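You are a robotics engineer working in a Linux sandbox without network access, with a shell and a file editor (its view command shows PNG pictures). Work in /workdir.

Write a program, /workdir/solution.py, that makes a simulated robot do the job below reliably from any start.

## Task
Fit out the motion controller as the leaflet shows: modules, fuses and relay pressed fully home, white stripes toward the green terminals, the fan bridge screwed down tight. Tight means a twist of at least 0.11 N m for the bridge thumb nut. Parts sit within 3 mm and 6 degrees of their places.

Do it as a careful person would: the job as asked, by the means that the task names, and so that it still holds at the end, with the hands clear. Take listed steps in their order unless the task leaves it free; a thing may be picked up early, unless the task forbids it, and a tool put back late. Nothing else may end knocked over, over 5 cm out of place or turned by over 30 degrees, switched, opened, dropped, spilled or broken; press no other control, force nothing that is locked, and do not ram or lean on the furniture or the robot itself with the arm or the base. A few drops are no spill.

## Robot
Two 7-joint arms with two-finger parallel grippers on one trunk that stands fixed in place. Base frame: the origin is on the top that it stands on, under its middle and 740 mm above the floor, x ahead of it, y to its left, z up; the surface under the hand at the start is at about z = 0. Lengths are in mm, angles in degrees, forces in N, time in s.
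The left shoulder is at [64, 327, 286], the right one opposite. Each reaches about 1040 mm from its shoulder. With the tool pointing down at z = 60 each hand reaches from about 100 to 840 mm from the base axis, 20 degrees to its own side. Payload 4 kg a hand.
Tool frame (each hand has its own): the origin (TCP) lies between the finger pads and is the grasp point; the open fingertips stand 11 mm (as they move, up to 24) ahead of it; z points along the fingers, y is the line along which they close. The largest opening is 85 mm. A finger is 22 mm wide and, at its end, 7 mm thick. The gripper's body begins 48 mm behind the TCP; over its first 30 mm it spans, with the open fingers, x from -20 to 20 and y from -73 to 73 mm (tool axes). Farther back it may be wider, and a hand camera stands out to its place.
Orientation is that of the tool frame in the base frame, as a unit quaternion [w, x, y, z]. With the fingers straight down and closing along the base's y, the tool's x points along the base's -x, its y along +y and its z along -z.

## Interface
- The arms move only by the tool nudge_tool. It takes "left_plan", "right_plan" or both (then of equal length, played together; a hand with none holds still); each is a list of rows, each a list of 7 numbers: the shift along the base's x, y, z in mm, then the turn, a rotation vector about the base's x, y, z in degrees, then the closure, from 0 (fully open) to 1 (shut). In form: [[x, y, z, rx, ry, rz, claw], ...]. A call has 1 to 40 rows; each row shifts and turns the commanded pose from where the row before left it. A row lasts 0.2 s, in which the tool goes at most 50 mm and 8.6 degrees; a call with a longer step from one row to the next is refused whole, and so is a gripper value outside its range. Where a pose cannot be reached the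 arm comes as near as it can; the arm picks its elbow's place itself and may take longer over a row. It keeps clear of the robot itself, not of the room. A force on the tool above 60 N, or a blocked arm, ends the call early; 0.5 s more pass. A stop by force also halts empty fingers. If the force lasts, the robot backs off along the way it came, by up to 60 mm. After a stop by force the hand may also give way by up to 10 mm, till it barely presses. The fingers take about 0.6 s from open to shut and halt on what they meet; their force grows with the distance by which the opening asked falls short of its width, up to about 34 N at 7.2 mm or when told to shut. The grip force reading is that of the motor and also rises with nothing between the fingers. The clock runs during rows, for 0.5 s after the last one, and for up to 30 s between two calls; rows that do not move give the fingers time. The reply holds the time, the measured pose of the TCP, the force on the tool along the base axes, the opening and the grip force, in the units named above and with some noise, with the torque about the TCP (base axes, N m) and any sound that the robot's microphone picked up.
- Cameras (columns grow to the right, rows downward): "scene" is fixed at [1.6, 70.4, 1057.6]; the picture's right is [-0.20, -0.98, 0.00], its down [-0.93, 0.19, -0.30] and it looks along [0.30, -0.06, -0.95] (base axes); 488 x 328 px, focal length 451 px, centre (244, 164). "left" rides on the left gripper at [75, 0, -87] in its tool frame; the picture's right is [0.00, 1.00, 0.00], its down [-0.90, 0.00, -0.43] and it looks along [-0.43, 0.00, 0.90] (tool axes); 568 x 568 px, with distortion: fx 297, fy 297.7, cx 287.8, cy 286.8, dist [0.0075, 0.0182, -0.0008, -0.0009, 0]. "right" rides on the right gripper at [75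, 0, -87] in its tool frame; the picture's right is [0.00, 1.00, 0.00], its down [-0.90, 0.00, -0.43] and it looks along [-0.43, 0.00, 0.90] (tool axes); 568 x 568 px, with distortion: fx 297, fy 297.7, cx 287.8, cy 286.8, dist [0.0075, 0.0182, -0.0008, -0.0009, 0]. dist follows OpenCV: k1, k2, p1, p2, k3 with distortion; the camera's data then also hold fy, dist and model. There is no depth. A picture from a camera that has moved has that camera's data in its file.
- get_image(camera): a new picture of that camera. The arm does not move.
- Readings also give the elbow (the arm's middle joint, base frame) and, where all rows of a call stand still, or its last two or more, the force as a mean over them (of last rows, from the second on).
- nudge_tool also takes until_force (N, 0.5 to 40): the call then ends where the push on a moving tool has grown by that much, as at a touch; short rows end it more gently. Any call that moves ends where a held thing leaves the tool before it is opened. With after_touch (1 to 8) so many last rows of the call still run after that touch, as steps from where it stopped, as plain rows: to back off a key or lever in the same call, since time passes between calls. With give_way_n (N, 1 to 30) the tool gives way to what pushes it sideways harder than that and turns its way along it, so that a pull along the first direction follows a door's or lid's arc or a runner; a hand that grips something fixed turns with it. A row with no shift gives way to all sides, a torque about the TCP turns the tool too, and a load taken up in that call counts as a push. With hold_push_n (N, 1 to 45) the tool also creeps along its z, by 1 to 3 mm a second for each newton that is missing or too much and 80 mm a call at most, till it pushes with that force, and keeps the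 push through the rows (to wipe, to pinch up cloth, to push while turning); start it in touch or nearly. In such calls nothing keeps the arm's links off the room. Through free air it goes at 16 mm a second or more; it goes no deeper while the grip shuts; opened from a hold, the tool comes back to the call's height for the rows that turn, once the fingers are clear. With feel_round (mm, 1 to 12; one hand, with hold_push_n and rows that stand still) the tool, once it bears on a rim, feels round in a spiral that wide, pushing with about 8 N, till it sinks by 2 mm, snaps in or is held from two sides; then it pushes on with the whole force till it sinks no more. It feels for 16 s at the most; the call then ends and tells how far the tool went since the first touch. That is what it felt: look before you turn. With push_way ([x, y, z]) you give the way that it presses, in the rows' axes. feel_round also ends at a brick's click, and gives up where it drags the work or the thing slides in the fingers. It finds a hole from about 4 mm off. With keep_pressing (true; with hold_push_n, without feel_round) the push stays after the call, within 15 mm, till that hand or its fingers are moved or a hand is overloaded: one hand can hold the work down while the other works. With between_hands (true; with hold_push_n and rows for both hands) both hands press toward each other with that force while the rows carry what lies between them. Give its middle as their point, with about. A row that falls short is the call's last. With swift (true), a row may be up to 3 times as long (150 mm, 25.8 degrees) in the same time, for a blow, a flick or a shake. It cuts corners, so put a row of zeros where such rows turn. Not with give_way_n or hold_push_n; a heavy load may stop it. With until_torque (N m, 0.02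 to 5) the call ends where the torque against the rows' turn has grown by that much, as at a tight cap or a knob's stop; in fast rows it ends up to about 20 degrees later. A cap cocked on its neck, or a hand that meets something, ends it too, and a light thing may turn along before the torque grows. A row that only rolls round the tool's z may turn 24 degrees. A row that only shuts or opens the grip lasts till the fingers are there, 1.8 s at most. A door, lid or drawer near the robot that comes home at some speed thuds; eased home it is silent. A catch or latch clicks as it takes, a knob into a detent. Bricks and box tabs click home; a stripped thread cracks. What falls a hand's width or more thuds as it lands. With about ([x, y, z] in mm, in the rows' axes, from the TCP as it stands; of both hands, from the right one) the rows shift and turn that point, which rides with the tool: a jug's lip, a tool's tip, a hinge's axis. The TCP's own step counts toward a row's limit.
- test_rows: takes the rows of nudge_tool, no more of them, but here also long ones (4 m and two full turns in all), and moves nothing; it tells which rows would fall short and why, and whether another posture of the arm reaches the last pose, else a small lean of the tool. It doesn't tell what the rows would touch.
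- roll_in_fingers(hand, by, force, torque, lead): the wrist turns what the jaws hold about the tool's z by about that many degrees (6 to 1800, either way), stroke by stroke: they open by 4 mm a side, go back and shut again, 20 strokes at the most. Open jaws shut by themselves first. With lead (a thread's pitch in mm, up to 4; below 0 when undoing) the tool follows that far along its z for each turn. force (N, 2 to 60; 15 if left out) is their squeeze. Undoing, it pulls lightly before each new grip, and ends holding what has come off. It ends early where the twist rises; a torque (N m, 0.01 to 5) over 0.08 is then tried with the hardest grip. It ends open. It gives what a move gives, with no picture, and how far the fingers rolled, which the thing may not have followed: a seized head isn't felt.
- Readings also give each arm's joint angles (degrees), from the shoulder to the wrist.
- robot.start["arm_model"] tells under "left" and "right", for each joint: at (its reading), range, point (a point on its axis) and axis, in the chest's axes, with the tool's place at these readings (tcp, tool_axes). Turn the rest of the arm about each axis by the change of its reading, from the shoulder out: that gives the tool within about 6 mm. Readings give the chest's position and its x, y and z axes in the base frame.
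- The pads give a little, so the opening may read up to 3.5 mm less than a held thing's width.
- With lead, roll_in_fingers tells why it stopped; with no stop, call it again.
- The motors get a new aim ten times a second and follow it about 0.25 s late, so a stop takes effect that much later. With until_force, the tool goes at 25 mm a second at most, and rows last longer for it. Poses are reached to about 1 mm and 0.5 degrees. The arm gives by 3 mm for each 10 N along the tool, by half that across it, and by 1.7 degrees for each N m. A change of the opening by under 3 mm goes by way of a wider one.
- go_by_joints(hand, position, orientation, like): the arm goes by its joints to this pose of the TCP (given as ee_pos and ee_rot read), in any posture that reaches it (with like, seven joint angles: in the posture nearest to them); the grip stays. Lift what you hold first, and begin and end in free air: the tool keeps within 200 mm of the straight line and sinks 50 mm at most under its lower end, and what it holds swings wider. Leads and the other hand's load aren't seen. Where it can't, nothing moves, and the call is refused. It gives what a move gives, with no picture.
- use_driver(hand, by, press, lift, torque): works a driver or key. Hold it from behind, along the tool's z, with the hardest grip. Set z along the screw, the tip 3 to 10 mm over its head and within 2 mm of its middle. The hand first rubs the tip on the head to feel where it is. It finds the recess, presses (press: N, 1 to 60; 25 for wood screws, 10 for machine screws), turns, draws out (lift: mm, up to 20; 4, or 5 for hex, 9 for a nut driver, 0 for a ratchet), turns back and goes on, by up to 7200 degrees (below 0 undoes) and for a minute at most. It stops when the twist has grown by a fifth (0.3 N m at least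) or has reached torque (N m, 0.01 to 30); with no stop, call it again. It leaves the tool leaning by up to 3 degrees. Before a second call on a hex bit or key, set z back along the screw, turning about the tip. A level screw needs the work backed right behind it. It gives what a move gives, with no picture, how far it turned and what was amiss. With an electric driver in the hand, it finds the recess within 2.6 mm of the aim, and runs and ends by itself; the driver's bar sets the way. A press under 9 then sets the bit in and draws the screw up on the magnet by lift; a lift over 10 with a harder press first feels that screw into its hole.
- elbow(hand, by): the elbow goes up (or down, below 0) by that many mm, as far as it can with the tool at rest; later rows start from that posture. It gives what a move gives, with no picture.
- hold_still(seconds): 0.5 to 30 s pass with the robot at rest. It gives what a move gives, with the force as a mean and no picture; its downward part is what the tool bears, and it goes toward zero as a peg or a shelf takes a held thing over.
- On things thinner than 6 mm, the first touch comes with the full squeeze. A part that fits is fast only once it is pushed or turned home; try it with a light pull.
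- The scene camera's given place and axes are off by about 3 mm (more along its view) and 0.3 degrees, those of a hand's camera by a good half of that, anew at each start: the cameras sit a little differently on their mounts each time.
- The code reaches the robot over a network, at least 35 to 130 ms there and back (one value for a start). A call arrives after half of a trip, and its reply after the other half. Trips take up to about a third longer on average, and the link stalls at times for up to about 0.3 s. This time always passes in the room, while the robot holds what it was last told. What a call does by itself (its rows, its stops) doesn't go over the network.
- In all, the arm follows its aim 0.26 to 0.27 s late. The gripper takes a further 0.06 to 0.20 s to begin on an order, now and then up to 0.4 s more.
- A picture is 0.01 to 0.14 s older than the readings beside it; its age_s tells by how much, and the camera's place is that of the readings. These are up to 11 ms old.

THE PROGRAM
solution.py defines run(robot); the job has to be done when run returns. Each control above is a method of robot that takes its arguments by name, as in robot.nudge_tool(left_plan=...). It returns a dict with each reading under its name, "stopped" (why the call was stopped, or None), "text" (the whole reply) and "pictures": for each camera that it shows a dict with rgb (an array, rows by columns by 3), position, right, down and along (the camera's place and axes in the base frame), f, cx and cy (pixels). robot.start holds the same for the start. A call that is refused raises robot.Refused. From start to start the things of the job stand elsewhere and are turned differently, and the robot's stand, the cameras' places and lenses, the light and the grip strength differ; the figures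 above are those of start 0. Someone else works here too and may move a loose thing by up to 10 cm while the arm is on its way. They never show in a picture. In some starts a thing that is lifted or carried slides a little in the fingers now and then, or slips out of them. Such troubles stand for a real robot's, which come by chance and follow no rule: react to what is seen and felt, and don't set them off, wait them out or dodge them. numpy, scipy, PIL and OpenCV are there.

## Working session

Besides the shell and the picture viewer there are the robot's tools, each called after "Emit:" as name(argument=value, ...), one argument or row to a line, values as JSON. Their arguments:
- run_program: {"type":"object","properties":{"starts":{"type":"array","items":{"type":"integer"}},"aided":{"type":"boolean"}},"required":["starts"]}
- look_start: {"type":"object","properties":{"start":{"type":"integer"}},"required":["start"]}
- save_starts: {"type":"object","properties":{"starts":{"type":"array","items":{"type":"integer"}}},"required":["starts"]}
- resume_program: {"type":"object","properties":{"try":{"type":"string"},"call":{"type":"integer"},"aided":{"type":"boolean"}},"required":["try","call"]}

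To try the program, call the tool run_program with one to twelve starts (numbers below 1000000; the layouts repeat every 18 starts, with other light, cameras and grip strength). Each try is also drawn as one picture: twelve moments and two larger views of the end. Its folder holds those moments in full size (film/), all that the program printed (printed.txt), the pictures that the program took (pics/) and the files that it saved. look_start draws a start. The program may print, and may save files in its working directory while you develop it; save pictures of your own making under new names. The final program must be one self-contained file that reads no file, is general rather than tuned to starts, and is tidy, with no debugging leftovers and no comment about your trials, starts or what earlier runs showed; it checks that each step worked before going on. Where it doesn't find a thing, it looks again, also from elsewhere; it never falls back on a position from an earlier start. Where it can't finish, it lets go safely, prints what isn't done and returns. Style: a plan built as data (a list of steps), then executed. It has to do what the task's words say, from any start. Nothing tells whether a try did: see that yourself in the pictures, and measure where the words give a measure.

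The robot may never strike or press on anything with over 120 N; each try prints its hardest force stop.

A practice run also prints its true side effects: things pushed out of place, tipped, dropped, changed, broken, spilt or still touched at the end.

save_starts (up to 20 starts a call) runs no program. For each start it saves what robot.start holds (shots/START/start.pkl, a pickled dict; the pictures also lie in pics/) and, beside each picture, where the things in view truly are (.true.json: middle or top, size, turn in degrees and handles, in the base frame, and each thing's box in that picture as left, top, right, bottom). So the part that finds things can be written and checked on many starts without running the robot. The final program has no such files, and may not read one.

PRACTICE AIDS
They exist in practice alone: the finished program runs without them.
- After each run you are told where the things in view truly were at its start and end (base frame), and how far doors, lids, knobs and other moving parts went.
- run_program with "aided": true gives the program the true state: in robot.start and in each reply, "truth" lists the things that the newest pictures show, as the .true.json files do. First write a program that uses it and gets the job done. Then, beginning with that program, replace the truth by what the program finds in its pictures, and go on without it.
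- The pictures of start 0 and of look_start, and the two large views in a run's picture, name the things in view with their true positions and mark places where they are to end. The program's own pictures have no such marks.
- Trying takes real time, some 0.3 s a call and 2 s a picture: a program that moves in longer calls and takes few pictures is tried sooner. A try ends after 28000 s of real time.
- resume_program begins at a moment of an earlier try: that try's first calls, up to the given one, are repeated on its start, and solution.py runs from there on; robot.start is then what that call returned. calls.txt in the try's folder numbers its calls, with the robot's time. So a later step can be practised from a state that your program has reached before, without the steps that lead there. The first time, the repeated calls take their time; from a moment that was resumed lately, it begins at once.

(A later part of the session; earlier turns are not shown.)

```bash
cd /workdir && cat src/g_routes.py src/h_hands.py
```

```text
# ---------------------------------------------------------------- grasps, and routes from where a part lies to its seat

PAD_HALF_WIDTH, STEEPEST = 11, 68
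HOVER, LIFT, RETREAT = 90, 40, 65  # heights of the hand: for a last look, with a part, and after letting go


def surface(shape, step=0.8):
    """Points on the four-cornered faces of a shape, with their normals and the areas that they stand for."""
    points, normals, areas = [], [], []
    for face, normal in zip(shape.faces, shape.normals):
        if len(face) == 4:
            sides = shape.corners[face[[1, 3]]] - shape.corners[face[0]]
            lengths = np.linalg.norm(sides, axis=1)
            shares = np.array(list(itertools.product(*[(np.arange(n) + 0.5) / n for n in np.ceil(lengths / step)])))
            points += list(shape.corners[face[0]] + shares @ sides)
            normals += [normal] * len(shares)
            areas += [lengths.prod() / len(shares)] * len(shares)
    return np.array(points), np.array(normals), np.array(areas)


class Grasps:
    """Ways to pinch a kind of thing, the best first: tool poses in its frame. Those of a family have the same axes."""

    def __init__(self, kind, from_above):
        shape, rows = kind.shape, []
        points, normals, areas = surface(shape)
        lines = [(turn(Z, 90), 0)] + [(turn(Z, 0), 3)] * (kind.symmetry != ROUND) + [(turn(X, 90), 10)] * (kind.tips is None)
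        for family, ((line, extra), lean) in enumerate(itertools.product(lines, (0,) if from_above else range(0, 360, 10))):
            axes = (line @ turn(Y, lean) @ DOWN)[:3, :3]
            faces = np.abs(normals @ axes[:, 1]) > 0.3
            across, aside, deep = ((points[faces] - shape.centre) @ axes).T
            depths = np.arange(deep.min() + 3, min(deep.max() + 2, deep.min() + 30))
            depths = np.array([shape.centre[2] - kind.tips]) if from_above else depths
            for offset in (0,) if from_above else range(-15, 16, 3):
                margins = np.minimum(PAD_HALF_WIDTH - np.abs(across - offset), depths[:, None] - deep)
                halves = np.max(np.abs(aside) * (margins > -1.2), 1)
                patches = np.minimum(*[((margins > 0.5) & (side * aside > halves[:, None] - 0.35)) @ areas[faces] for side in (-1, 1)])
                for depth, half, patch in zip(depths, halves, patches):
                    span = 2 * (half if from_above else np.abs(aside).max())
                    if patch > 3.5 and span < FULL_OPENING - 8:
                        tool = pose(shape.centre, axes) @ shift(offset, 0, depth - tip_reach(2 * half))
                        cost = extra + 70 / np.sqrt(patch) + 0.02 * offset ** 2
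                        rows += [(cost, 2 * family + k, tool * (sign, sign, 1, 1), 2 * half, span) for k, sign in enumerate((1, -1))]
        rows.sort(key=lambda row: row[0])
        self.costs, self.families, self.tools, self.widths, self.spans = (np.array(column) for column in zip(*rows))
        self.reaches = np.array([tip_reach(width) for width in self.widths])

    def fingertips(self, chosen, play):
        """Points on what the ends of the fingers sweep as they close from that far off the part, in the tool frame."""
        across, out, back = np.array([(x, y, z) for x in np.linspace(-1, 1, 7) for y in np.linspace(0, 1, 4)
                                      for z in (0, 6, 12) if z == 0 or abs(x) == 1]).T
        inner, outer = self.widths[chosen, None] / 2, self.spans[chosen, None] / 2 + play + 7.5
        finger = np.broadcast_arrays(across * PAD_HALF_WIDTH, inner + out * (outer - inner), self.reaches[chosen, None] - back)
        return np.concatenate([np.stack(finger, 2) * (1, side, 1) for side in (-1, 1)], 1)


grasps_for = cache(Grasps)


def raised(T, height):
    """A tool pose taken up by so much, square to the line along which the fingers close."""
    return shift(*height * unit(Z - T[:3, 1] * T[2, 1])) @ T


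@dataclass(eq=False)
class Leg:
    """One hand carries a part from its start to a target."""

    cost: float
    hand: "Hand"
    start: np.ndarray
    target: np.ndarray
    grasp: np.ndarray  # the tool's pose in the part's frame
    widths: tuple  # the least and the most that the fingers may read when they hold it
    opening: float
    last: bool = False  # the target is the part's seat
    routed: bool = True  # the way on from the target is known

    @cached_property
    def courses(self):
        """(Cost, tool poses) from over the start on: gliding to the target either way round or, at a price, not at all."""
        pick, place = self.start @ self.grasp, self.target @ self.grasp
        lines = [arc(raised(pick, LIFT), raised(place, LIFT), long_way) for long_way in (False, True)]
        ahead = [(0.05 * len(line), [*every(8, line), place]) for line in lines] + [(120, [])]
        return [(cost, [raised(pick, HOVER), pick, *poses]) for cost, poses in ahead]

    @cached_property
    def whole_cost(self):
        return self.cost + 0.5 * min(cost + self.hand.strain(course) for cost, course in self.courses)


def best_legs(legs, count):
    """The cheapest legs, with the way from start to target counted in."""
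    legs = sorted((leg for leg in legs if np.isfinite(leg.cost)), key=lambda leg: leg.cost)
    return sorted(legs[:2 * count + 2], key=lambda leg: leg.whole_cost)[:count]


class Router:
    """Plans how a part gets to its seat: at once, or by way of being put down in handier poses."""

    def __init__(self, world, hands, thing, seat):
        self.hands, self.thing, self.kind, self.seat = hands, thing, thing.kind, seat
        self.relief, self.spots, self.strains = world.relief(thing), world.free_spots(thing), {}
        self.room = self.play = None

    def first_leg(self, numbers_of_stops):
        """Tries routes with wide margins first, then with narrow ones; failing these, only gets the part into the open."""
        for routed, margin in itertools.product((True, False), (2, 1)):
            self.room, self.play = Room(self.relief, margin), 2 * margin
            if routed:
                legs = (self.route(self.thing.pose, stops) for stops in numbers_of_stops if self.seat_in_reach())
                leg = next(filter(None, legs), None)
            else:
                leg = self.fetch()
            if leg:
                return leg
        return None

    def seat_in_reach(self):
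        grasps = grasps_for(self.kind, self.kind.tips is not None)
        return any(np.isfinite(self.costs(grasps, T, 2, np.isfinite(grasps.costs))).any() for T in self.kind.twins(self.seat))

    def pinches(self):
        """The best (cost, tool pose, width) with which the fingers get round the part from above, however it then turns."""
        T, pinches = self.thing.pose, []
        points, middle = carry(T, self.kind.shape.corners), carry(T, self.kind.balance_point)
        low, high = points[:, 2].min(), points[:, 2].max()
        levels = np.arange(low + 0.8, high - 2, max(1, (high - low) / 5))
        for yaw, lean, offset, level in itertools.product(range(0, 360, 15), (0, -15, 15), (0, -5, 5, -10, 10), levels):
            frame = shift(*middle[:2], level) @ turn(Z, yaw) @ turn(Y, lean) @ DOWN
            sides = carry(inv(frame), points)[:, 1]
            width = np.ptp(sides)
            tool = frame @ shift(offset, sides.min() + width / 2, -tip_reach(width))
            if width < FULL_OPENING - 10 and np.isfinite(self.room.cost(tool, width)):
                cost = self.room.cost(tool, width + 2 * self.play) + abs(offset) + 0.15 * abs(lean) + width + 2 * level
                pinches += [(cost, tool, width)] * bool(np.isfinite(cost))
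        return sorted(pinches, key=lambda pinch: pinch[0])[:80]

    def fetch(self):
        """A leg to a free spot. A part that lies on its side in the open already is let go aslant, to tip over."""
        T, tumble = self.thing.pose, self.thing.fetched and angle(self.thing.pose[:3, 2], Z) > 10
        legs = [Leg(cost + self.strain(hand, tool), hand, T, T, inv(T) @ tool, (1, width + 2.5), width + 2 * self.play, routed=False)
                for cost, tool, width in self.pinches() for hand in self.hands]
        spots = [spot + 10 * tumble * Z for spot in self.spots if np.linalg.norm(spot - self.thing.centre) > 50]
        for leg in sorted((leg for leg in legs if np.isfinite(leg.cost)), key=lambda leg: leg.cost)[:10]:
            across, ends = np.cross((T @ leg.grasp)[:3, 1], Z), []
            for spot, yaw, slant in itertools.product(spots, (0, 45, -45, 90, -90), (40, -40) if tumble else (0,)):
                target = self.kind.stood(turn(Z, yaw) @ turn(across, slant) @ T, spot)
                cost = self.room.cost(target @ leg.grasp, leg.opening) + self.strain(leg.hand, target @ leg.grasp)
                extra = len(ends) + angle(target[:3, 2], Z) + tumble * RANDOM.uniform(0, 150)
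                ends += [replace(leg, target=target, cost=cost + extra)] * bool(cost < 50)
            if ends:
                return best_legs(ends, 1)[0]
        return None

    def route(self, T, stops):
        """The first leg, with the cost of all, of a route with so many stops on the table."""
        grasps = grasps_for(self.kind, stops == 0 and self.kind.tips is not None)
        starts = self.kind.twins(T)
        picks = np.array([self.costs(grasps, start, 0.4, np.ones(len(grasps.costs), bool)) for start in starts])
        cheapest = picks.min(0) + grasps.costs

        def legs_to(target, extra=0):
            costs = cheapest + self.costs(grasps, target, 0.4 if stops else 2, np.isfinite(cheapest).any(0)) + extra
            return [Leg(costs[h, k], self.hands[h], starts[picks[:, h, k].argmin()], target, grasps.tools[k],
                        (max(grasps.widths[k] - 4.5, 0.7), grasps.widths[k] + 2.5), grasps.spans[k] + 2 * self.play, stops == 0)
                    for h, k in enumerate(costs.argmin(1))]

        if np.isinf(cheapest).all():
            return None
        if stops == 0:
            legs = [leg for target in self.kind.twins(self.seat) for leg in legs_to(target)]
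        else:
            legs = self.legs_with_stop(legs_to, stops)
        return next(iter(best_legs(legs, 1)), None)

    def legs_with_stop(self, legs_to, stops):
        legs, fair = [], 80 * (stops + 1)
        for spot in self.spots:
            places = [shift(*spot) @ turn(Z, yaw) for yaw in range(0, 360, 30)]
            rests = {leg: place @ rest for rest, release, extra in self.releases(stops) for place in places
                     for leg in legs_to(place @ release, extra)}
            for leg in best_legs(rests, 10 if stops == 1 else 2):
                onward = self.route(rests[leg], stops - 1)
                if onward:
                    legs.append(replace(leg, cost=leg.cost + onward.whole_cost))
            if any(leg.whole_cost < fair for leg in best_legs(legs, 1)):
                break
            fair += 15
        return legs

    def releases(self, stops):
        """Rests from which the seat may be reached in time, poses from which the part drops into them, and their cost."""
        for rest in self.kind.rests:
            tilt, steadiness = angle(rest[:3, 2], Z), self.kind.steadiness(rest)
            if rest is self.kind.rests[0] or (steadiness > 10 and tilt < 118 * (stops - 1)):
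                yield rest, rest, 100 / steadiness
                for axis in (X, -X, Y, -Y) if tilt < 1 and steadiness > 25 else ():
                    yield rest, self.kind.stood(turn(axis, 12) @ rest, np.zeros(3)), 15

    def costs(self, grasps, T, margin, among):
        """For each hand and grasp, the cost of holding the part at that pose; infinite where it can't be done."""
        costs = np.full((len(self.hands), len(among)), np.inf)
        chosen = np.flatnonzero(among & (grasps.tools[:, :3, 2] @ T[2, :3] < -np.cos(np.radians(STEEPEST))))
        tools = T @ grasps.tools[chosen]
        tips = grasps.fingertips(chosen, self.play) @ tools[:, :3, :3].transpose(0, 2, 1) + tools[:, None, :3, 3]
        chosen = chosen[self.room.tight.clearance(tips) > margin] if len(chosen) else chosen
        for family in np.unique(grasps.families[chosen]):
            members = chosen[grasps.families[chosen] == family]
            tool = T @ grasps.tools[members[0]]
            cost = self.room.cost(tool, grasps.spans[members[0]] + 2 * self.play) + 0.15 * angle(tool[:3, 2], -Z)
            if np.isfinite(cost):
                costs[:, members] = [[cost + self.strain(hand, tool)] for hand in self.hands]
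        return costs

    def strain(self, hand, tool):
        key = hand.name, np.rint(tool[:3] * (10, 10, 10, 0.1)).astype(int).tobytes()
        if key not in self.strains:
            missed = sum(other is hand and np.all(np.less(gap(tool, T), (15, 15))) for other, T in self.thing.misses)
            self.strains[key] = hand.strain([raised(tool, RETREAT), tool]) + 25 * missed + 3 * hand.parked
        return self.strains[key]


# ---------------------------------------------------------------- the hands

STILL, MOST_ROWS = [0.0] * 6, 40
RANDOM = np.random.default_rng(0)


def upright_at(place):
    """Courses that end at a place with the fingers down."""
    return [(0, [shift(*place) @ turn(Z, yaw) @ DOWN]) for yaw in range(0, 360, 30)]


class Hand:
    """One arm with its gripper and camera: its latest readings and its moves."""

    def __init__(self, robot, name):
        self.robot, self.name, self.side = robot, name, 1 if name == "left" else -1
        self.arm = Arm(robot.start["arm_model"][name], robot.start["chest position"])
        self.camera = Camera(robot.start["pictures"][name])
        self.claw, self.parked, self.snapped, self.stopped, self.text = 0.0, False, False, None, ""
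        self.park = np.array([200, 600 * self.side, 390])
        self.read(robot.start)
        self.aim = self.tool

    def read(self, reply):
        w, *xyz = reply[self.name + "_ee_rot"]
        self.tool = pose(reply[self.name + "_ee_pos"], Rotation.from_quat([*xyz, w]).as_matrix())
        self.joints, self.width = np.array(reply[self.name + "_joint angles"]), reply[self.name + "_width"]

    def call(self, control, aim=None, may_stop=False, **arguments):
        """Gives an order after which the tool is to be at aim, or wherever it comes to."""
        reply = control(**{name: value for name, value in arguments.items() if value is not None})
        self.read(reply)
        self.stopped, self.text = reply["stopped"], reply["text"]
        self.snapped |= "snap" in self.text
        self.aim = self.tool if self.stopped or aim is None else aim
        if self.stopped and "left the tool" in self.stopped:
            raise Failed("it slipped out of the fingers")
        if self.stopped and not may_stop:
            raise Failed(self.stopped)

    def plan(self, rows):
        return {self.name + "_plan": [[*map(float, row), self.claw] for row in rows]}

    def nudge(self, rows, aim=None, **options):
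        self.call(self.robot.nudge_tool, aim, any(options.values()), **self.plan(rows), **options)

    def rows_through(self, poses, step, twist=8.4):
        """Rows that take the tool straight from pose to pose, none of them longer than the step and the twist."""
        rows = []
        for start, end in zip([self.aim, *poses], poses):
            row = np.r_[end[:3, 3] - start[:3, 3], rotvec(end[:3, :3] @ start[:3, :3].T)]
            count = int(max(np.linalg.norm(row[:3]) / step, np.linalg.norm(row[3:]) / twist)) + 1
            rows += [row / count] * count
        return rows

    def move(self, *poses, step=48, touch=None):
        """Goes straight through the poses, by so much a row. With touch, it ends where it meets that force."""
        rows = self.rows_through(poses, step)
        for first in range(0, len(rows), MOST_ROWS - 1):
            self.nudge(rows[first:first + MOST_ROWS - 1] + [STILL], poses[-1], until_force=touch)
            if self.stopped:
                break

    def in_reach(self, poses):
        """Whether the robot could take the tool straight through the poses."""
        try:
            return "fall short" not in self.robot.test_rows(**self.plan(self.rows_through(poses, 2000, 180)))["text"]
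        except self.robot.Refused:
            return False

    def set_opening(self, opening):
        """Takes effect with the next rows."""
        self.claw = float(np.clip(1 - opening / FULL_OPENING, 0, 1))

    def grip(self, opening):
        self.set_opening(opening)
        self.nudge([STILL], self.aim)

    def push_down(self, force, rows=(STILL,) * 7, feel=None):
        """Pushes straight down during the rows; with feel, it feels round so widely for a hole."""
        self.nudge(rows, hold_push_n=force, push_way=[0, 0, -1], feel_round=feel)

    def roll(self, degrees, lead, torque):
        """Screws what is between the fingers onward and leaves them open. Tells whether the twist has reached the torque."""
        self.call(self.robot.roll_in_fingers, may_stop=True, hand=self.name, by=degrees, lead=lead, force=15, torque=torque)
        self.set_opening(self.width)
        return "torque asked for" in self.text

    def look(self):
        rgb = self.robot.get_image(camera=self.name)["pictures"][self.name]["rgb"]
        return View(self.camera, rgb, self.tool).behind([(hand_shape(self.width), self.tool)])

    def strain(self, course):
        """The least strain of a course; infinite if it comes near to where the other hand is parked."""
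        ends = carry(course[-1], [(0, 0, 0), (0, 0, -self.arm.hand)])
        other = self.park * (1, -1, 1) + [(0, 0, 0), (0, 0, self.arm.hand)]
        free = np.linalg.norm(ends[:, None] - other, axis=2).min() > 260
        return self.arm.course(course)[1].min(initial=np.inf) if free else np.inf

    def clear_between(self, start, end, room, load):
        """Whether arm and hand stay clear of things, and the hand near to the straight line, as the joints turn from start to end."""
        postures = np.linspace(start, end, 20)
        path, apart = self.arm.tools(postures), self.arm.apart(self.arm.links(postures)[1])
        places = np.array(path)[:, :3, 3]
        stray = np.linalg.norm(places[:, None] - np.linspace(places[0], places[-1]), axis=2).min(1).max()
        if stray > 190 or places[:, 2].min() < places[[0, -1], 2].min() - 45 or apart.min() < min(40, *apart[[0, -1]] - 5):
            return False
        least = np.minimum(np.minimum(room.headrooms(path[0], load), room.headrooms(path[-1], load)) - 3, 20)
        return all(np.all(room.headrooms(T, load) > least) for T in path)

    def turn_joints(self, T, posture):
        """Goes to a pose by the joints; tells whether the robot took the order."""
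        x, y, z, w = Rotation.from_matrix(T[:3, :3]).as_quat()
        try:
            self.call(self.robot.go_by_joints, T, hand=self.name, position=T[:3, 3].tolist(), orientation=[w, x, y, z],
                      like=posture.tolist())
        except self.robot.Refused:
            return False
        return True

    def swing(self, course, room, load, posture):
        """Goes to the start of a course by the joints, if that way is clear."""
        lack = 45 - room.headroom(self.aim, load)
        if lack > 3:
            self.move(shift(z=min(lack, 100)) @ self.aim)
        return self.clear_between(self.joints, posture, room, load) and self.turn_joints(course[0], posture)

    def glide(self, course, room, load, long_way):
        """Goes to the start of a course on a straight line, low over what is in between, if all of it is in reach."""
        line = arc(self.aim, course[0], long_way)
        lifts = room.lifts(line, load)
        path = [shift(z=lift) @ T for lift, T in zip(lifts, line)]
        ahead = [path[0], *every(4, path), *course]
        now, worst = (self.arm.follow(self.joints[None], poses)[1].item() for poses in ([], ahead))
        if lifts.max() > 200 or worst > max(now + 5, BEYOND) or not self.in_reach([path[0], *every(9, path), *course]):
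            return False
        self.move(path[0], *every(3, path), course[0])
        if self.claw == 1 and np.all(np.less(gap(self.tool, course[0]), (5, 3))):
            return True
        return self.turn_joints(course[0], self.joints) or np.all(np.less(gap(self.tool, course[0]), (3, 2)))

    def detour(self, courses, room, load):
        """Goes to some posture from which the joints' way to one of the courses is clear."""
        postures = [posture for _, _, posture in self.swings(courses)[:12:2]]
        for spread, posture in itertools.product(np.linspace(0.3, 2, 60), postures):
            via = (self.joints + posture) / 2 + RANDOM.normal(0, spread, 7) * (20, 20, 10, 20, 10, 10, 10)
            T = self.arm.tools(via[None])[0]
            fit = self.arm.follow(via[None], [])[1] < 60 and 50 < room.headroom(T, load) < 300 and self.strain([T]) < 60
            if fit and all(self.clear_between(*ends, room, load) for ends in ((self.joints, via), (via, posture))):
                if self.turn_joints(T, via):
                    return

    def swings(self, courses):
        """The best (cost, course, posture). A load is rather glided than swung."""
        ways = [(cost + strain + 0.15 * np.abs(posture - self.joints).max() + (200 if self.claw == 1 else 15), course, posture)
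                for cost, course in courses for posture, strain in zip(*self.arm.course(course))]
        return sorted(ways, key=lambda way: way[0])[:40]

    def glides(self, courses):
        """The best (cost, course, long way)."""
        ways = []
        for (cost, course), long_way in itertools.product(courses, (False, True)):
            line = arc(self.aim, course[0], long_way)
            joints, on_the_way = self.arm.follow(self.joints[None], every(6, line))
            strain = max(0.6 * on_the_way.item(), self.arm.follow(joints, course)[1].item())
            ways.append((cost + strain + 0.15 * len(line), course, long_way))
        return sorted(ways, key=lambda way: way[0])[:8]

    def go_at_once(self, courses, room, load):
        """Takes the best way that is open. Returns its course, or None."""
        ways = [(*way, self.swing) for way in self.swings(courses)] + [(*way, self.glide) for way in self.glides(courses)]
        return next((course for _, course, how, go in sorted(ways, key=lambda way: way[0]) if go(course, room, load, how)), None)

    def travel(self, courses, room, load=NO_LOAD):
        """Goes to the start of the best of the (cost, poses), in a posture that suits all its poses. Returns these."""
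        self.parked = False
        for attempt in range(5):
            if attempt % 2:
                self.detour(courses, room, load)
            elif attempt:
                self.go_at_once(upright_at((380, 150 * self.side, 220) + RANDOM.uniform(-40, 40, 3)), room, load)
            course = self.go_at_once(courses, room, load)
            if course:
                return course
        raise Failed("the arm found no way there")
```

```bash
cd /workdir && cat src/i_looking.py src/j_handling.py
```

```text
# ---------------------------------------------------------------- getting about and looking

LOOKOUTS = ((380, 430, 70), (380, 230, 70), (360, 0, 70), (300, -100, -10), (290, 120, -30), (330, 420, -70))  # x, y, yaw
BOARD_SIGHTS = ((80, 25), (170, -10), (-90, 5), (0, -15))  # yaw and lean of the tool
CLOSE_SIGHTS = np.array([(25, 70, 70), (25, -70, 70), (-45, 0, 65), (-75, 0, 85)])  # where the part is in the tool frame


class Scout:
    """The two hands, of which one works while the other is parked, and what they have seen."""

    def __init__(self, robot):
        self.hands, self.world = [Hand(robot, name) for name in HANDS], World()
        self.surveys, self.driver_colours = 0, None

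    def park(self, hand):
        if not hand.parked:
            with contextlib.suppress(Failed):
                hand.travel(upright_at(hand.park), Room(self.world.relief()))
                hand.parked = True

    def go(self, hand, courses):
        """Parks the other hand, opens this one and takes it to the start of the best of the (cost, poses). Returns these."""
        self.park(self.hands[hand is self.hands[0]])
        if hand.claw:
            hand.grip(FULL_OPENING)
        return hand.travel(courses, Room(self.world.relief()))

    def look_from(self, hand, choices):
        """A view for each list of (cost, poses) that the hand can get to."""
        views = []
        for courses in choices:
            with contextlib.suppress(Failed):
                self.go(hand, courses)
                views.append(hand.look())
        return views

    def overview(self, hand):
        """Views of the hand's side of the table, each time from somewhat different places."""
        choices = []
        for lookout in LOOKOUTS:
            x, y, yaw = lookout + RANDOM.uniform(-30, 30, 3) * (self.surveys > 0)
            choices.append([(abs(more), [shift(x, hand.side * y, 240) @ turn(Z, hand.side * yaw + more) @ DOWN]) for more in (0, 25, -25)])
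        views = self.look_from(hand, choices)
        if views and not self.surveys:
            hand.camera.balance([view.rgb for view in views])
        return views

    def board_views(self, hand):
        middle = shift(*self.world.board.pose[:2, 3], 20)
        room, choices = Room(self.world.relief()), []
        for yaw, lean in BOARD_SIGHTS:
            courses = []
            for more, other in itertools.product(range(-60, 61, 20), (lean, 0, -lean)):
                T = middle @ turn(Z, hand.side * yaw + more) @ turn(Y, other) @ DOWN @ shift(-35, 0, -105)
                lack = max(25 - room.headroom(T), 0)
                courses.append((abs(more) + 3 * abs(other - lean) + lack, [shift(z=lack) @ T]))
            choices.append(courses)
        return [view.behind(self.world.on_board()) for view in self.look_from(hand, choices)]

    def survey(self, parts):
        """Looks the table over with both hands, and finds the board, the trays and those of the parts that aren't fitted."""
        views = [view for hand in self.hands for view in self.overview(hand)]
        self.surveys += 1
        old, world = self.world, World(Table(views))
        world.take_in(views, ["controller"])
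        if world.board is None:
            raise Failed("the controller is not to be seen")
        for thing in old.over_board():
            world.add(replace(thing, pose=world.board.pose @ inv(old.board.pose) @ thing.pose))
        for name in ("module tray", "fan bridge", "fan tray"):
            world.take_in(views, [name])
        self.world = world
        near = [view for hand in self.hands[::-1] for view in self.board_views(hand)]
        if self.driver_colours is None:
            world.move_board(calibrate(near, MARKS, world.board.pose))
            judge_blur(near, TERMINALS[::2], world.board.pose)
            self.driver_colours = [bar_colour(near, bar, world.board.pose) for bar in COLOUR_BARS]
        else:
            world.move_board(refine(near, MARKS, world.board.pose, FLAT, softens=(3, 2, 2, 1.2, 0.6, 0.6)))
        world.take_in(views + near, parts(self.driver_colours))
        for tray in world.things[1:]:
            if tray.kind.flat:
                tray.pose = locate_flat(views, tray.kind, tray.pose, [(thing.kind.shape, thing.pose) for thing in world.loose])

    def viewpoints(self, hand, thing, distance):
        """The (cost, tool pose) from which a hand can look at a part; after a mishap, chance has a say in the costs."""
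        room, points = Room(self.world.relief()), []
        for sight, lean, yaw in itertools.product(CLOSE_SIGHTS * distance, (0, 20, -20), range(0, 360, 30)):
            T = shift(*thing.centre) @ turn(Z, yaw) @ turn(Y, lean) @ DOWN @ shift(*-sight)
            lack = max(22 - room.headroom(T), 0)
            cost = abs(lean) + 0.7 * lack + 0.3 * sight[2] + RANDOM.uniform(0, 20) * bool(thing.mishaps)
            if lack < 200:
                points.append((cost + hand.strain([shift(z=lack) @ T]), shift(z=lack) @ T))
        return sorted(points, key=lambda point: point[0])

    def views_of(self, thing, distance):
        """Views from three sides of where a part should be, by the hand that gets there more easily."""
        points, views = {hand: self.viewpoints(hand, thing, distance) for hand in self.hands}, []
        hand = min(self.hands, key=lambda hand: np.mean([min(cost, 200) for cost, _ in points[hand][:12]] or 200) + 12 * hand.parked)

        def sameness(T):
            line = (T @ MOUNT)[:3, 3] - thing.centre
            return sum(3 * max(42 - angle(line, view.eye[:3, 3] - thing.centre), 0) for view in views)

        for _ in range(3):
            self.go(hand, sorted(((cost + sameness(T), [T]) for cost, T in points[hand]), key=lambda course: course[0])[:16])
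            views.append(hand.look())
        return views

    def relocate(self, views, thing):
        """Corrects a part's pose; tells whether the views show it."""
        world = self.world
        views = [view.behind(world.blockers(thing)) for view in views]
        T = locate(views, thing.kind, thing.pose, world.shapes(thing), world.ground(), world.ground(BOARD_TOP + 1).grown(-2))
        thing.pose = thing.pose if T is None else T
        return T is not None

    def inspect(self, thing):
        """Finds the exact pose of a part, and of those beside it. If it isn't there, it looks round from higher up."""
        world, close = self.world, 1.8 if thing.kind.shape.radius > 50 else 1
        for _ in range(3):
            views = self.views_of(thing, close)
            if self.relocate(views, thing):
                for other in world.beside(thing):
                    self.relocate(views, other)
                return
            thing.mishaps += 1
            views += self.views_of(thing, 2.3)
            nearby = find(views, [thing.kind], world.shapes(thing), world.chance())
            if not nearby:
                break
            thing.pose = nearby[0].pose
        world.things.remove(thing)
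        raise Lost("it is not where it was")

    def seen_at(self, view, thing, T, spread):
        """The pose of a part that should be at T, or None if the view doesn't show it there."""
        kind, view = thing.kind, view.behind(self.world.blockers(thing))
        T = refine([view], [kind.shape], T, spread, softens=(2, 1.2, 1.2, 0.6, 0.6))
        evidences = evidence_round([view], kind, carry(T, kind.shape.centre), self.world.shapes(thing))
        return T if evidences and present(evidences, kind, T) else None

    def follow_board(self, view):
        """Keeps up with small shifts of the board."""
        views, T, fits = [view.behind(self.world.on_board())], self.world.board.pose, []
        for doubt, softens in [(0.7, (2, 1.2))] + [(3, (5, 4, 4, 3, 3, 2, 2))] * 3:
            T = refine(views, MARKS, T, np.multiply(doubt, (1, 1, 0.001, 0.001, 0.001, 0.55)), softens=(*softens, 1.2, 0.6, 0.6))
            fits.append((agreement(views, MARKS, T), T))
            if fits[-1][0] > 0.8:
                break
        agreed, T = max(fits, key=lambda fit: fit[0])
        if agreed < 0.52:
            raise Lost("the board is not where it was")
        self.world.move_board(T)


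# ---------------------------------------------------------------- handling parts

@dataclass
class Hold:
    """A part in a hand."""

    thing: Thing
    leg: Leg
    inside: np.ndarray  # the part's pose in the tool frame

    @property
    def hand(self):
        return self.leg.hand

    @property
    def pose(self):
        return self.hand.tool @ self.inside

    @property
    def firm(self):
        return self.hand.claw == 1 and self.leg.widths[0] < self.hand.width < self.leg.widths[1]

    def tool_for(self, T):
        return T @ inv(self.inside)

    def above(self, T):
        return self.pose[2, 3] - T[2, 3]

    def lower(self, T, touch):
        """Goes straight down till the part touches, at the latest somewhat under the height of T."""
        self.hand.move(shift(z=-self.above(T) - 0.45 * touch) @ self.hand.aim, step=3, touch=touch)


def press(hold, seat):
    """Presses a module, relay or fuse into its socket. One that is in it already may have snapped before."""
    hand, fresh = hold.hand, hold.above(seat) > 2
    hand.snapped = False
    hold.lower(seat, 12)
    if not hand.snapped and hold.above(seat) > 3:
        hand.push_down(18, feel=3)
    if hold.above(seat) < 4:
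        hand.push_down(14, [STILL] * 4)
    if not hand.snapped and hold.above(seat) < 4:
        hand.push_down(28)
    if not hand.snapped and (fresh or hold.above(seat) > 1):
        raise Failed("it did not snap into its socket")


def slide(hold, seat, short=0):
    """Slides a part down its studs to so far short of its seat. It feels round widely on their tips, narrowly on their shoulders."""
    for _ in range(6):
        hold.lower(seat, 4)
        if hold.above(seat) < short + 1.3:
            return
        force, feel = (9, 3) if hold.pose[2, 3] > STUD_SHOULDER + 2 else (6, 1)
        hold.hand.push_down(force, feel=feel)
    raise Failed("it did not slide down")


def screw(hold, seat):
    """Puts a thumb nut on its thread and turns it tight."""
    slide(hold, seat, THREAD_LENGTH + 1)
    if not any(hold.hand.roll(1300, THREAD_PITCH, NUT_TORQUE) for _ in range(3)):
        raise Failed("it did not get tight")


class Fitter(Scout):
    """Picks parts up, turns them over where need be, and brings them home."""

    def pick(self, thing, leg):
        """Shuts a hand on a part, after a last look."""
        hand, tool = leg.hand, leg.start @ leg.grasp
        self.go(hand, leg.courses)
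        start = self.seen_at(hand.look(), thing, leg.start, (0.5, 0.5, 0.001, 0.001, 0.001, 1.5))
        if start is None or np.any(np.greater(gap(start, leg.start), (2.5, 8))):
            raise Failed("it is not where it was")
        tool = start @ leg.grasp
        hand.grip(leg.opening)
        hand.move(raised(tool, 35))
        try:
            hand.move(tool, step=4, touch=4)
            if gap(hand.tool, tool)[0] > (2 if hand.stopped else 4):
                raise Failed("the fingers met something" if hand.stopped else "the arm fell short of it")
            hand.grip(0)
            hold = Hold(thing, replace(leg, start=start), inv(hand.tool) @ start)
            hold.inside = shift(y=-(hold.inside @ leg.grasp)[1, 3]) @ hold.inside
            if not hold.firm:
                raise Failed(f"the fingers shut to {hand.width:.0f} mm, which doesn't fit the part")
        except Failed:
            self.withdraw(leg)
            raise
        return hold

    def withdraw(self, leg):
        leg.hand.grip(leg.opening)
        leg.hand.move(raised(leg.hand.aim, RETREAT), step=15)

    def bring(self, hold, T, height):
        """Lifts the part and takes it to that height over a pose."""
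        hand, tool = hold.hand, hold.tool_for(T)
        hold.thing.driven = False
        hand.move(raised(hand.aim, 10), step=5, touch=5)
        if hand.stopped:
            raise Failed("it is stuck")
        hand.move(raised(hand.aim, LIFT - 10), step=15)
        shape = hold.thing.kind.shape
        load = carry(hold.inside, box_points(shape.low, shape.high, 10))
        hand.travel([(0, [raised(tool, max(height, LIFT)), tool])], Room(self.world.relief(hold.thing)), load)
        if not hold.firm:
            raise Failed("it slipped out of the fingers")
        if height < LIFT:
            hand.move(raised(tool, height), step=5, touch=5)
        if hand.stopped and gap(hand.tool, tool)[0] > 7:
            raise Failed("something is in the way")

    def look_in_hand(self, hold):
        """Corrects the part's pose in the hand, freely if it is seen to have slid. Returns the view."""
        hand, shape = hold.hand, hold.thing.kind.shape
        view, spreads = hand.look(), ((0.4, 0.3, 0.3, 0.4, 0.6, 0.6), (0.4, 0.3, 4, 0.6, 1.5, 0.8))
        poses = [refine([view], [shape], hold.pose, spread, hand.tool, strict=True) for spread in spreads]
        hold.inside = inv(hand.tool) @ poses[np.argmin(mismatches([view], shape, poses) + (0, 0.12))]
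        return view.behind([(shape, hold.pose)])

    def put_down(self, hold, T):
        self.bring(hold, T, 8)
        hold.hand.move(raised(hold.tool_for(T), -3), step=3, touch=2.5)

    def line_up(self, hold, step):
        """Takes the part to just over its socket or studs. Returns its seat."""
        board, hand, height = self.world.board, hold.hand, step.entry - step.seat
        local = inv(board.pose) @ hold.leg.target
        self.bring(hold, hold.leg.target, height + 12)
        self.follow_board(self.look_in_hand(hold))
        tool = hold.tool_for(board.pose @ local)
        if np.any(np.greater(gap(tool, board.pose @ local @ hold.leg.grasp), (6, 14))):
            raise Failed("it has slid too far in the fingers")
        hand.move(shift(z=height + 4) @ tool)
        return board.pose @ local

    def carry_out(self, thing, leg, step):
        """One leg of the part's route. After a mishap the part goes back where it lay, unless it is in its place."""
        hold = self.pick(thing, leg)
        try:
            if leg.last:
                step.means(hold, leg.target if step.entered(self.world.board, thing.pose) else self.line_up(hold, step))
                thing.driven = True
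            else:
                self.put_down(hold, leg.target)
                thing.mishaps, thing.fetched = 0, not leg.routed
        except Failed:
            if hold.firm and not step.entered(self.world.board, hold.pose):
                with contextlib.suppress(Failed):
                    self.put_down(hold, hold.leg.start)
            raise
        finally:
            thing.pose = hold.pose
            if not step.entered(self.world.board, hold.pose):
                thing.pose = thing.kind.settled(hold.pose, float(self.world.ground().under(thing.centre)))
            self.withdraw(leg)

    def check(self, hand, thing, step):
        """Looks whether the part that the hand has just left is home."""
        hand.grip(FULL_OPENING)
        view, board = hand.look(), self.world.board
        self.follow_board(view.behind([(thing.kind.shape, thing.pose)]))
        seat = min(thing.kind.twins(step.seat_on(board)), key=lambda T: gap(T, thing.pose)[1])
        T = self.seen_at(view, thing, seat, (0.15, 0.15, 3, 1, 1, 1))
        if T is None or not step.home(board, T):
            raise Failed("it is not seen to be home")
        thing.pose, thing.fitted = seat, True

    def choose(self, step):
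        """The part for a step: one that is in its place already, else the one that promises least trouble."""
        board = self.world.board
        things = [thing for thing in self.world.loose if thing.kind.name == step.part]
        if not things:
            raise Lost("it is not to be seen")
        return min(things, key=lambda thing: np.linalg.norm(thing.centre - step.seat_on(board)[:3, 3]) + 60 * thing.mishaps
                   + 2 * angle(thing.kind.plain(thing.pose)[:3, 2], Z) - 1000 * step.entered(board, thing.pose))

    def next_leg(self, thing, step):
        """The part to move next, and how: the one for the step or, if no hand can get at it, one beside it."""
        world, kind = self.world, thing.kind
        tilts = np.array([angle(T[:3, 2], Z) for T in (np.eye(4), *kind.rests)]) - angle(thing.pose[:3, 2], Z)
        if step.entered(world.board, thing.pose):
            stops = (0,)
        elif np.abs(tilts).min() < 4 or kind.shape.radius > 50:
            stops = (0, 1, 2) if thing.mishaps < 4 else ()
        else:
            stops = (1, 0, 2) if thing.mishaps < 4 else ()
        for part in (thing, *world.beside(thing)):
            leg = Router(world, self.hands, part, step.seat_on(world.board)).first_leg(stops if part is thing else ())
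            if leg:
                return part, leg
        thing.mishaps += 1
        raise Failed("no hand can get hold of it where it lies")

    def advance(self, step):
        """Takes a part one leg further. Tells whether the step is done."""
        thing, board = self.choose(step), self.world.board
        self.inspect(thing)
        if thing.driven and step.home(board, thing.pose):
            thing.pose, thing.fitted = step.seat_on(board), True
            return True
        thing, leg = self.next_leg(thing, step)
        try:
            self.carry_out(thing, leg, step)
        except Failed:
            thing.mishaps += 1
            thing.misses += [(leg.hand, T @ leg.grasp) for T in (leg.start, leg.target)]
            raise
        if leg.last:
            self.check(leg.hand, thing, step)
        return leg.last
```

```bash
cd /workdir && cat src/k_plan.py tools/hooks.py tools/brief.sh tools/build.sh
```

```text
# ---------------------------------------------------------------- the plan

THREAD_PITCH, THREAD_LENGTH, NUT_TORQUE = 0.8, 4.6, 0.16
ROUNDS = 14


@dataclass(frozen=True)
class Step:
    """A part and its place: x and y on the board, and the heights of its foot where it enters and where it is home."""

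    part: str
    place: str
    at: tuple
    entry: float
    seat: float
    means: Callable

    def __str__(self):
        return f"{self.part} ({self.place})"

    def seat_on(self, board):
        return board.pose @ shift(*self.at, self.seat)

    def offset(self, board, T):
        """How far a pose is beside the seat, above it, and turned from it."""
        kind = KINDS[self.part]
        local = inv(self.seat_on(board)) @ kind.plain(T)
        return np.linalg.norm(local[:2, 3]), local[2, 3], turns_between(kind, local[None, :3, :3], np.eye(3)[None]).item()

    def entered(self, board, T):
        return bool(np.all(np.less(self.offset(board, T), (3, self.entry - self.seat - 1.5, 10))))

    def home(self, board, T):
        return bool(np.all(np.less(np.abs(self.offset(board, T)), (2, 1.6, 5))))


def make_plan(driver_colours):
    """The leaflet's steps. Bars on the board tell which colour of driver goes where."""
    plugs = [(f"{colour} driver", f"axis {k + 1}") for k, colour in enumerate(driver_colours)]
    plugs += [("blue fuse", "15 A"), ("yellow fuse", "20 A"), ("relay", "relay"), ("radio", "radio"), ("processor", "processor")]
    studs = (("first stud", (-STUD_X, STUD_Y)), ("second stud", (STUD_X, STUD_Y)))
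    return [
        *[Step(part, f"{socket} socket", SOCKETS[socket][0], SOCKET_TOP, 14.0, press) for part, socket in plugs],
        *[Step("spacer", stud, at, STUD_TOP, BOARD_TOP, slide) for stud, at in studs],
        Step("fan bridge", "both studs", (0, STUD_Y), STUD_TOP, 41.6, slide),
        *[Step("thumb nut", stud, at, STUD_TOP, 45.6, screw) for stud, at in studs],
    ]


def parts_for(driver_colours):
    return [step.part for step in make_plan(driver_colours)]


def execute(fitter, step):
    """Goes at a step till it is done; where something is lost, or mishaps pile up, the table is looked over anew."""
    mishaps, lost = 0, False
    for _ in range(ROUNDS):
        try:
            if lost:
                lost = False
                fitter.survey(parts_for)
            if fitter.advance(step):
                return True
        except Failed as trouble:
            print(f"{step}: {trouble}")
            mishaps += 1
            lost = isinstance(trouble, Lost) or mishaps % 4 == 0
    return False


def first_survey(fitter):
    for _ in range(3):
        try:
            fitter.survey(parts_for)
            return True
        except Failed as trouble:
            print(f"Survey: {trouble}")
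    return False


def run(robot):
    fitter = Fitter(robot)
    if first_survey(fitter):
        left = make_plan(fitter.driver_colours)
        while left and execute(fitter, left[0]):
            print(f"Fitted: {left.pop(0)}")
        print("Not done: " + ", ".join(map(str, left)) if left else "The controller is fitted out.")
    else:
        print("Not done: nothing is fitted, as the controller was not found.")
    for hand in fitter.hands:
        fitter.park(hand)


# ================================================================ DEV HOOKS
LIMIT_MIN, STEPS, DROPS = eval(open('/workdir/tmp/dev.txt').read())
import os, pickle, time, traceback, resource
np.set_printoptions(suppress=True, linewidth=200, precision=1)
_N = {'red driver module':'red driver','purple driver module':'purple driver','processor module':'processor','radio module':'radio','brass spacer':'spacer','bridge thumb nut':'thumb nut','motion controller':'controller'}
class D: n = 0; t = 0; truth = None; looks = []; f = None; joints = {}; a = q = 0; t0 = time.time(); limit = LIMIT_MIN * 60
def log(*a):
    if D.f is None: D.f = open('log.txt', 'w')
    print(f'{D.n:4d} {D.t:6.0f}', *a, file=D.f, flush=True)
class Proxy:
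    def __init__(s, r): s.r = r; s.start = r.start; s.Refused = r.Refused
    def __getattr__(s, name):
        def f(**kw):
            if time.time() - D.t0 > D.limit + 120: raise Timeout
            try: rep = getattr(s.r, name)(**kw)
            except s.r.Refused as e:
                log('REFUSED', name, str(e)[:150], np.array(kw.get('position', 0)), np.array(kw.get('like', 0)), 'from', D.joints.get(kw.get('hand'))); raise
            if name == 'test_rows': D.n += 1; 'short' in rep['text'] and log('short', rep['text'][-150:]); return rep
            D.n += 1; dt = rep.get('time_s', D.t) - D.t; D.t += dt
            if name == 'get_image': D.truth = rep.get('truth'); return rep
            h = kw.get('hand') or ('left' if 'left_plan' in kw else 'right')
            D.joints[h] = np.array(rep[h + '_joint angles'])
            extra = [l[:70] for l in rep['text'].split('\n') if not l.startswith(('left_', 'right_', 'chest', 'time_s', 'left j', 'right j', 'truth'))]
            opts = {k: v for k, v in kw.items() if k in ('until_force', 'hold_push_n', 'feel_round', 'by')}
            log('   .', name[:5], h[0], opts or '', np.array(rep[h + '_ee_pos']), 'F', np.array(rep[h + '_wrist_force']), 'w', rep[h + '_width'], extra or '', f'{dt:.0f}s' if name[0] == 'g' else '')
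            return rep
        return f
def versus(kind, T):
    c = carry(T, kind.shape.centre); yaw = np.degrees(np.arctan2(T[1, 0], T[0, 0])); s = f'{c} T{angle(T[:3, 2], Z):.0f} yaw{yaw:.0f}'
    ts = [t for t in D.truth or [] if _N.get(t['name'], t['name']) == kind.name]
    if ts:
        t = min(ts, key=lambda t: np.linalg.norm(c - t['centre'])); s += f" | err {c - t['centre']} true T{t.get('tilt')} yaw{t.get('yaw')}"
    return s
def wrap(owner, name, after=None, before=None):
    old = owner[name] if isinstance(owner, dict) else getattr(owner, name)
    def new(*a, **k):
        t0 = time.process_time(); b = before(*a, **k) if before else None
        try: r = old(*a, **k)
        except Failed as e: log('FAIL in', name, ':', e); raise
        if after: after(r, time.process_time() - t0, b, *a, **k)
        return r
    owner.__setitem__(name, new) if isinstance(owner, dict) else setattr(owner, name, new)
def _look(v, dt, b, hand):
    D.looks.append(dict(n=D.n, hand=hand.name, tool=v.tool, width=hand.width, truth=D.truth)); v.n = D.n
    with open('looks.pkl', 'ab') as f: pickle.dump(D.looks[-1], f)
wrap(Hand, 'look', _look)
wrap(globals(), 'locate', lambda T, dt, b, views, kind, T0, *a: log('locate', kind.name, f'q{D.q:.1f} a{D.a:.2f}', 'NONE near ' + versus(kind, T0) if T is None else versus(kind, T), f'{dt:.0f}s'))
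wrap(globals(), 'agreement', lambda m, *a: setattr(D, 'a', m))
wrap(globals(), 'present', None, lambda *a: setattr(D, 'a', 0))
def _tl(T): return round(angle(T[:3, 2], -Z))
wrap(Router, 'first_leg', lambda g, dt, b, r, n: log('NO LEG') if g is None else log('leg', g.hand.name, 'last' if g.last else f'to {g.target[:3, 3]}', f'c{g.cost:.0f}+{g.whole_cost - g.cost:.0f} tilts {_tl(g.start @ g.grasp)},{_tl(g.target @ g.grasp)} w{g.widths[0]:.0f}-{g.widths[1]:.0f} o{g.opening:.1f}', 'grasp', g.grasp[:3, 3], f'{dt:.0f}s'))
wrap(Fitter, 'look_in_hand', lambda v, dt, b, s, h: log('in hand', offset_from(h.inside, b, carry(b, h.thing.kind.shape.centre)), versus(h.thing.kind, h.pose)), lambda s, h: h.inside.copy())
wrap(Scout, 'seen_at', lambda T, dt, b, s, v, th, T0, sp: log('seen', th.kind.name, None if T is None else offset_from(T, T0, carry(T0, th.kind.shape.centre)), f'q{D.q:.1f} a{D.a:.2f}'))
wrap(Scout, 'follow_board', lambda r, dt, b, s, v: log('board', offset_from(s.world.board.pose, b, b[:3, 3])[[0, 1, 5]], f'a{D.a:.2f}'), lambda s, v: s.world.board.pose)
wrap(globals(), 'judge', lambda m, *a: setattr(D, 'q', m.quality))
wrap(Hold, 'lower', lambda r, dt, b, h, T, touch: log('lowered', (inv(T) @ h.pose)[:3, 3]))
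wrap(Fitter, 'withdraw', None, lambda s, leg: log('release', (inv(leg.target) @ leg.hand.tool @ inv(leg.grasp))[:3, 3]))
def _late(*a):
    if time.time() - D.t0 > D.limit: raise Timeout
wrap(Scout, 'survey', None, _late)
wrap(Scout, 'survey', lambda r, dt, b, s, p: log('survey', f'{dt:.0f}s', s.driver_colours, [(t.kind.name, t.centre.round()[:2].tolist()) for t in s.world.things if not t.fitted], [h.camera.blur for h in s.hands]))
wrap(Hand, 'detour', lambda r, dt, b, h, *a: log('detour', h.joints, f'{dt:.0f}s'))
_nudge, _dice = Hand.nudge, np.random.default_rng()
def _dropping(s, rows, aim=None, **o):
    if s.claw == 1 and len(rows) > 3 and not any(o.values()) and _dice.random() < DROPS * len(rows) / 30:
        k = _dice.integers(2, len(rows)); plan = s.plan(rows[:k]); plan[s.name + '_plan'][-1][6] = 0.3; log('INJECTED DROP')
        s.call(s.robot.nudge_tool, None, **plan); s.turn_joints(s.tool, s.joints); raise Failed('it slipped out of the fingers (injected)')
    return _nudge(s, rows, aim, **o)
Hand.nudge = _dropping
wrap(Hand, 'glide', lambda r, dt, b, h, c, room, load, way: log('glide', bool(r), way, np.array(gap(h.tool, c[0])), h.joints))
wrap(Hand, 'swing', lambda r, dt, b, h, *a: r and log('swing', 'LOADED' * (h.claw == 1), h.joints))
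class Timeout(Exception): pass
def snapshot(s, step):
    w = s.world
    pickle.dump(dict(n=D.n, t=D.t, step=str(step), index=make_plan(s.driver_colours).index(step), colours=s.driver_colours, surveys=s.surveys, table={k: np.packbits(v) for k, v in vars(w.table).items()},
        things=[(t.kind.name, t.pose, t.driven, t.fitted, t.mishaps, [(h.name, T) for h, T in t.misses]) for t in w.things],
        hands=[(h.camera.mount, h.camera.gain, h.camera.blur, h.aim, h.claw, h.parked, h.joints, h.tool) for h in s.hands]), open(f'state{D.n}.pkl', 'wb'))
    log('=====', step, resource.getrusage(0).ru_maxrss // 1024, 'MB', f'real {time.time() - D.t0:.0f} cpu {time.process_time():.0f}')
    if time.time() - D.t0 > D.limit: raise Timeout
wrap(Fitter, 'advance', None, snapshot)
def restore(s, path):
    S = pickle.load(open(path, 'rb')); table = Table.__new__(Table)
    for k, v in S['table'].items(): setattr(table, k, np.unpackbits(v)[:GRID[..., 0].size].reshape(GRID.shape[:2]) > 0)
    s.world, s.driver_colours, s.surveys = World(table), S['colours'], S['surveys']; hs = {h.name: h for h in s.hands}
    s.world.things = [Thing(KINDS[n], T, d, f, False, *k, misses=[(hs[h], P) for h, P in m]) for n, T, d, f, *k, m in S['things']]
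    for h, v in zip(s.hands, S['hands']): h.camera.mount, h.camera.gain, h.camera.blur, h.aim, h.claw, h.parked, h.joints, h.tool = v
    D.n, D.t = S['n'], S['t']; return S['index']
_run = run
def run(robot):
    robot = Proxy(robot)
    try:
        if 'arm_model' in robot.start:
            pickle.dump({k: v for k, v in robot.start.items() if k != 'pictures'} | dict(pictures={h: dict(robot.start['pictures'][h], rgb=np.zeros((568, 568, 0))) for h in HANDS}), open('start.pkl', 'wb'))
            if STEPS is None: return _run(robot)
            fitter = Fitter(robot); first_survey(fitter); plan = make_plan(fitter.driver_colours)
            for k in STEPS:
                if not execute(fitter, plan[k]): break
                print('Fitted', plan[k])
            if os.path.exists('/workdir/tmp/exp.py'): exec(open('/workdir/tmp/exp.py').read(), globals() | dict(fitter=fitter, plan=plan))
            return
        folder, n, count = open('/workdir/tmp/resume.txt').read().split()[:3]
        first = pickle.load(open(f'/workdir/runs/{folder}/start.pkl', 'rb')); pickle.dump(first, open('start.pkl', 'wb'))
        robot.start = first | robot.start | dict(pictures=first['pictures']); fitter = Fitter(robot)
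        k = restore(fitter, f'/workdir/runs/{folder}/state{n}.pkl')
        for step in make_plan(fitter.driver_colours)[k:k + int(count)]:
            if not execute(fitter, step): break
            print('Fitted', step)
    except Timeout: print('dev time limit')
    except Exception: log(traceback.format_exc()); raise
#!/bin/bash
# brief.sh run from to
awk -v a=${2:-0} -v b=${3:-99999} '$1>=a && $1<=b' /workdir/runs/$1/log.txt | grep -vE '^ *[0-9]+ +[0-9]+ +(\. |glide True|swing  )' | cut -c1-${W:-210}
#!/bin/bash
cd /workdir; cat src/[a-z]_*.py > lib.py
```

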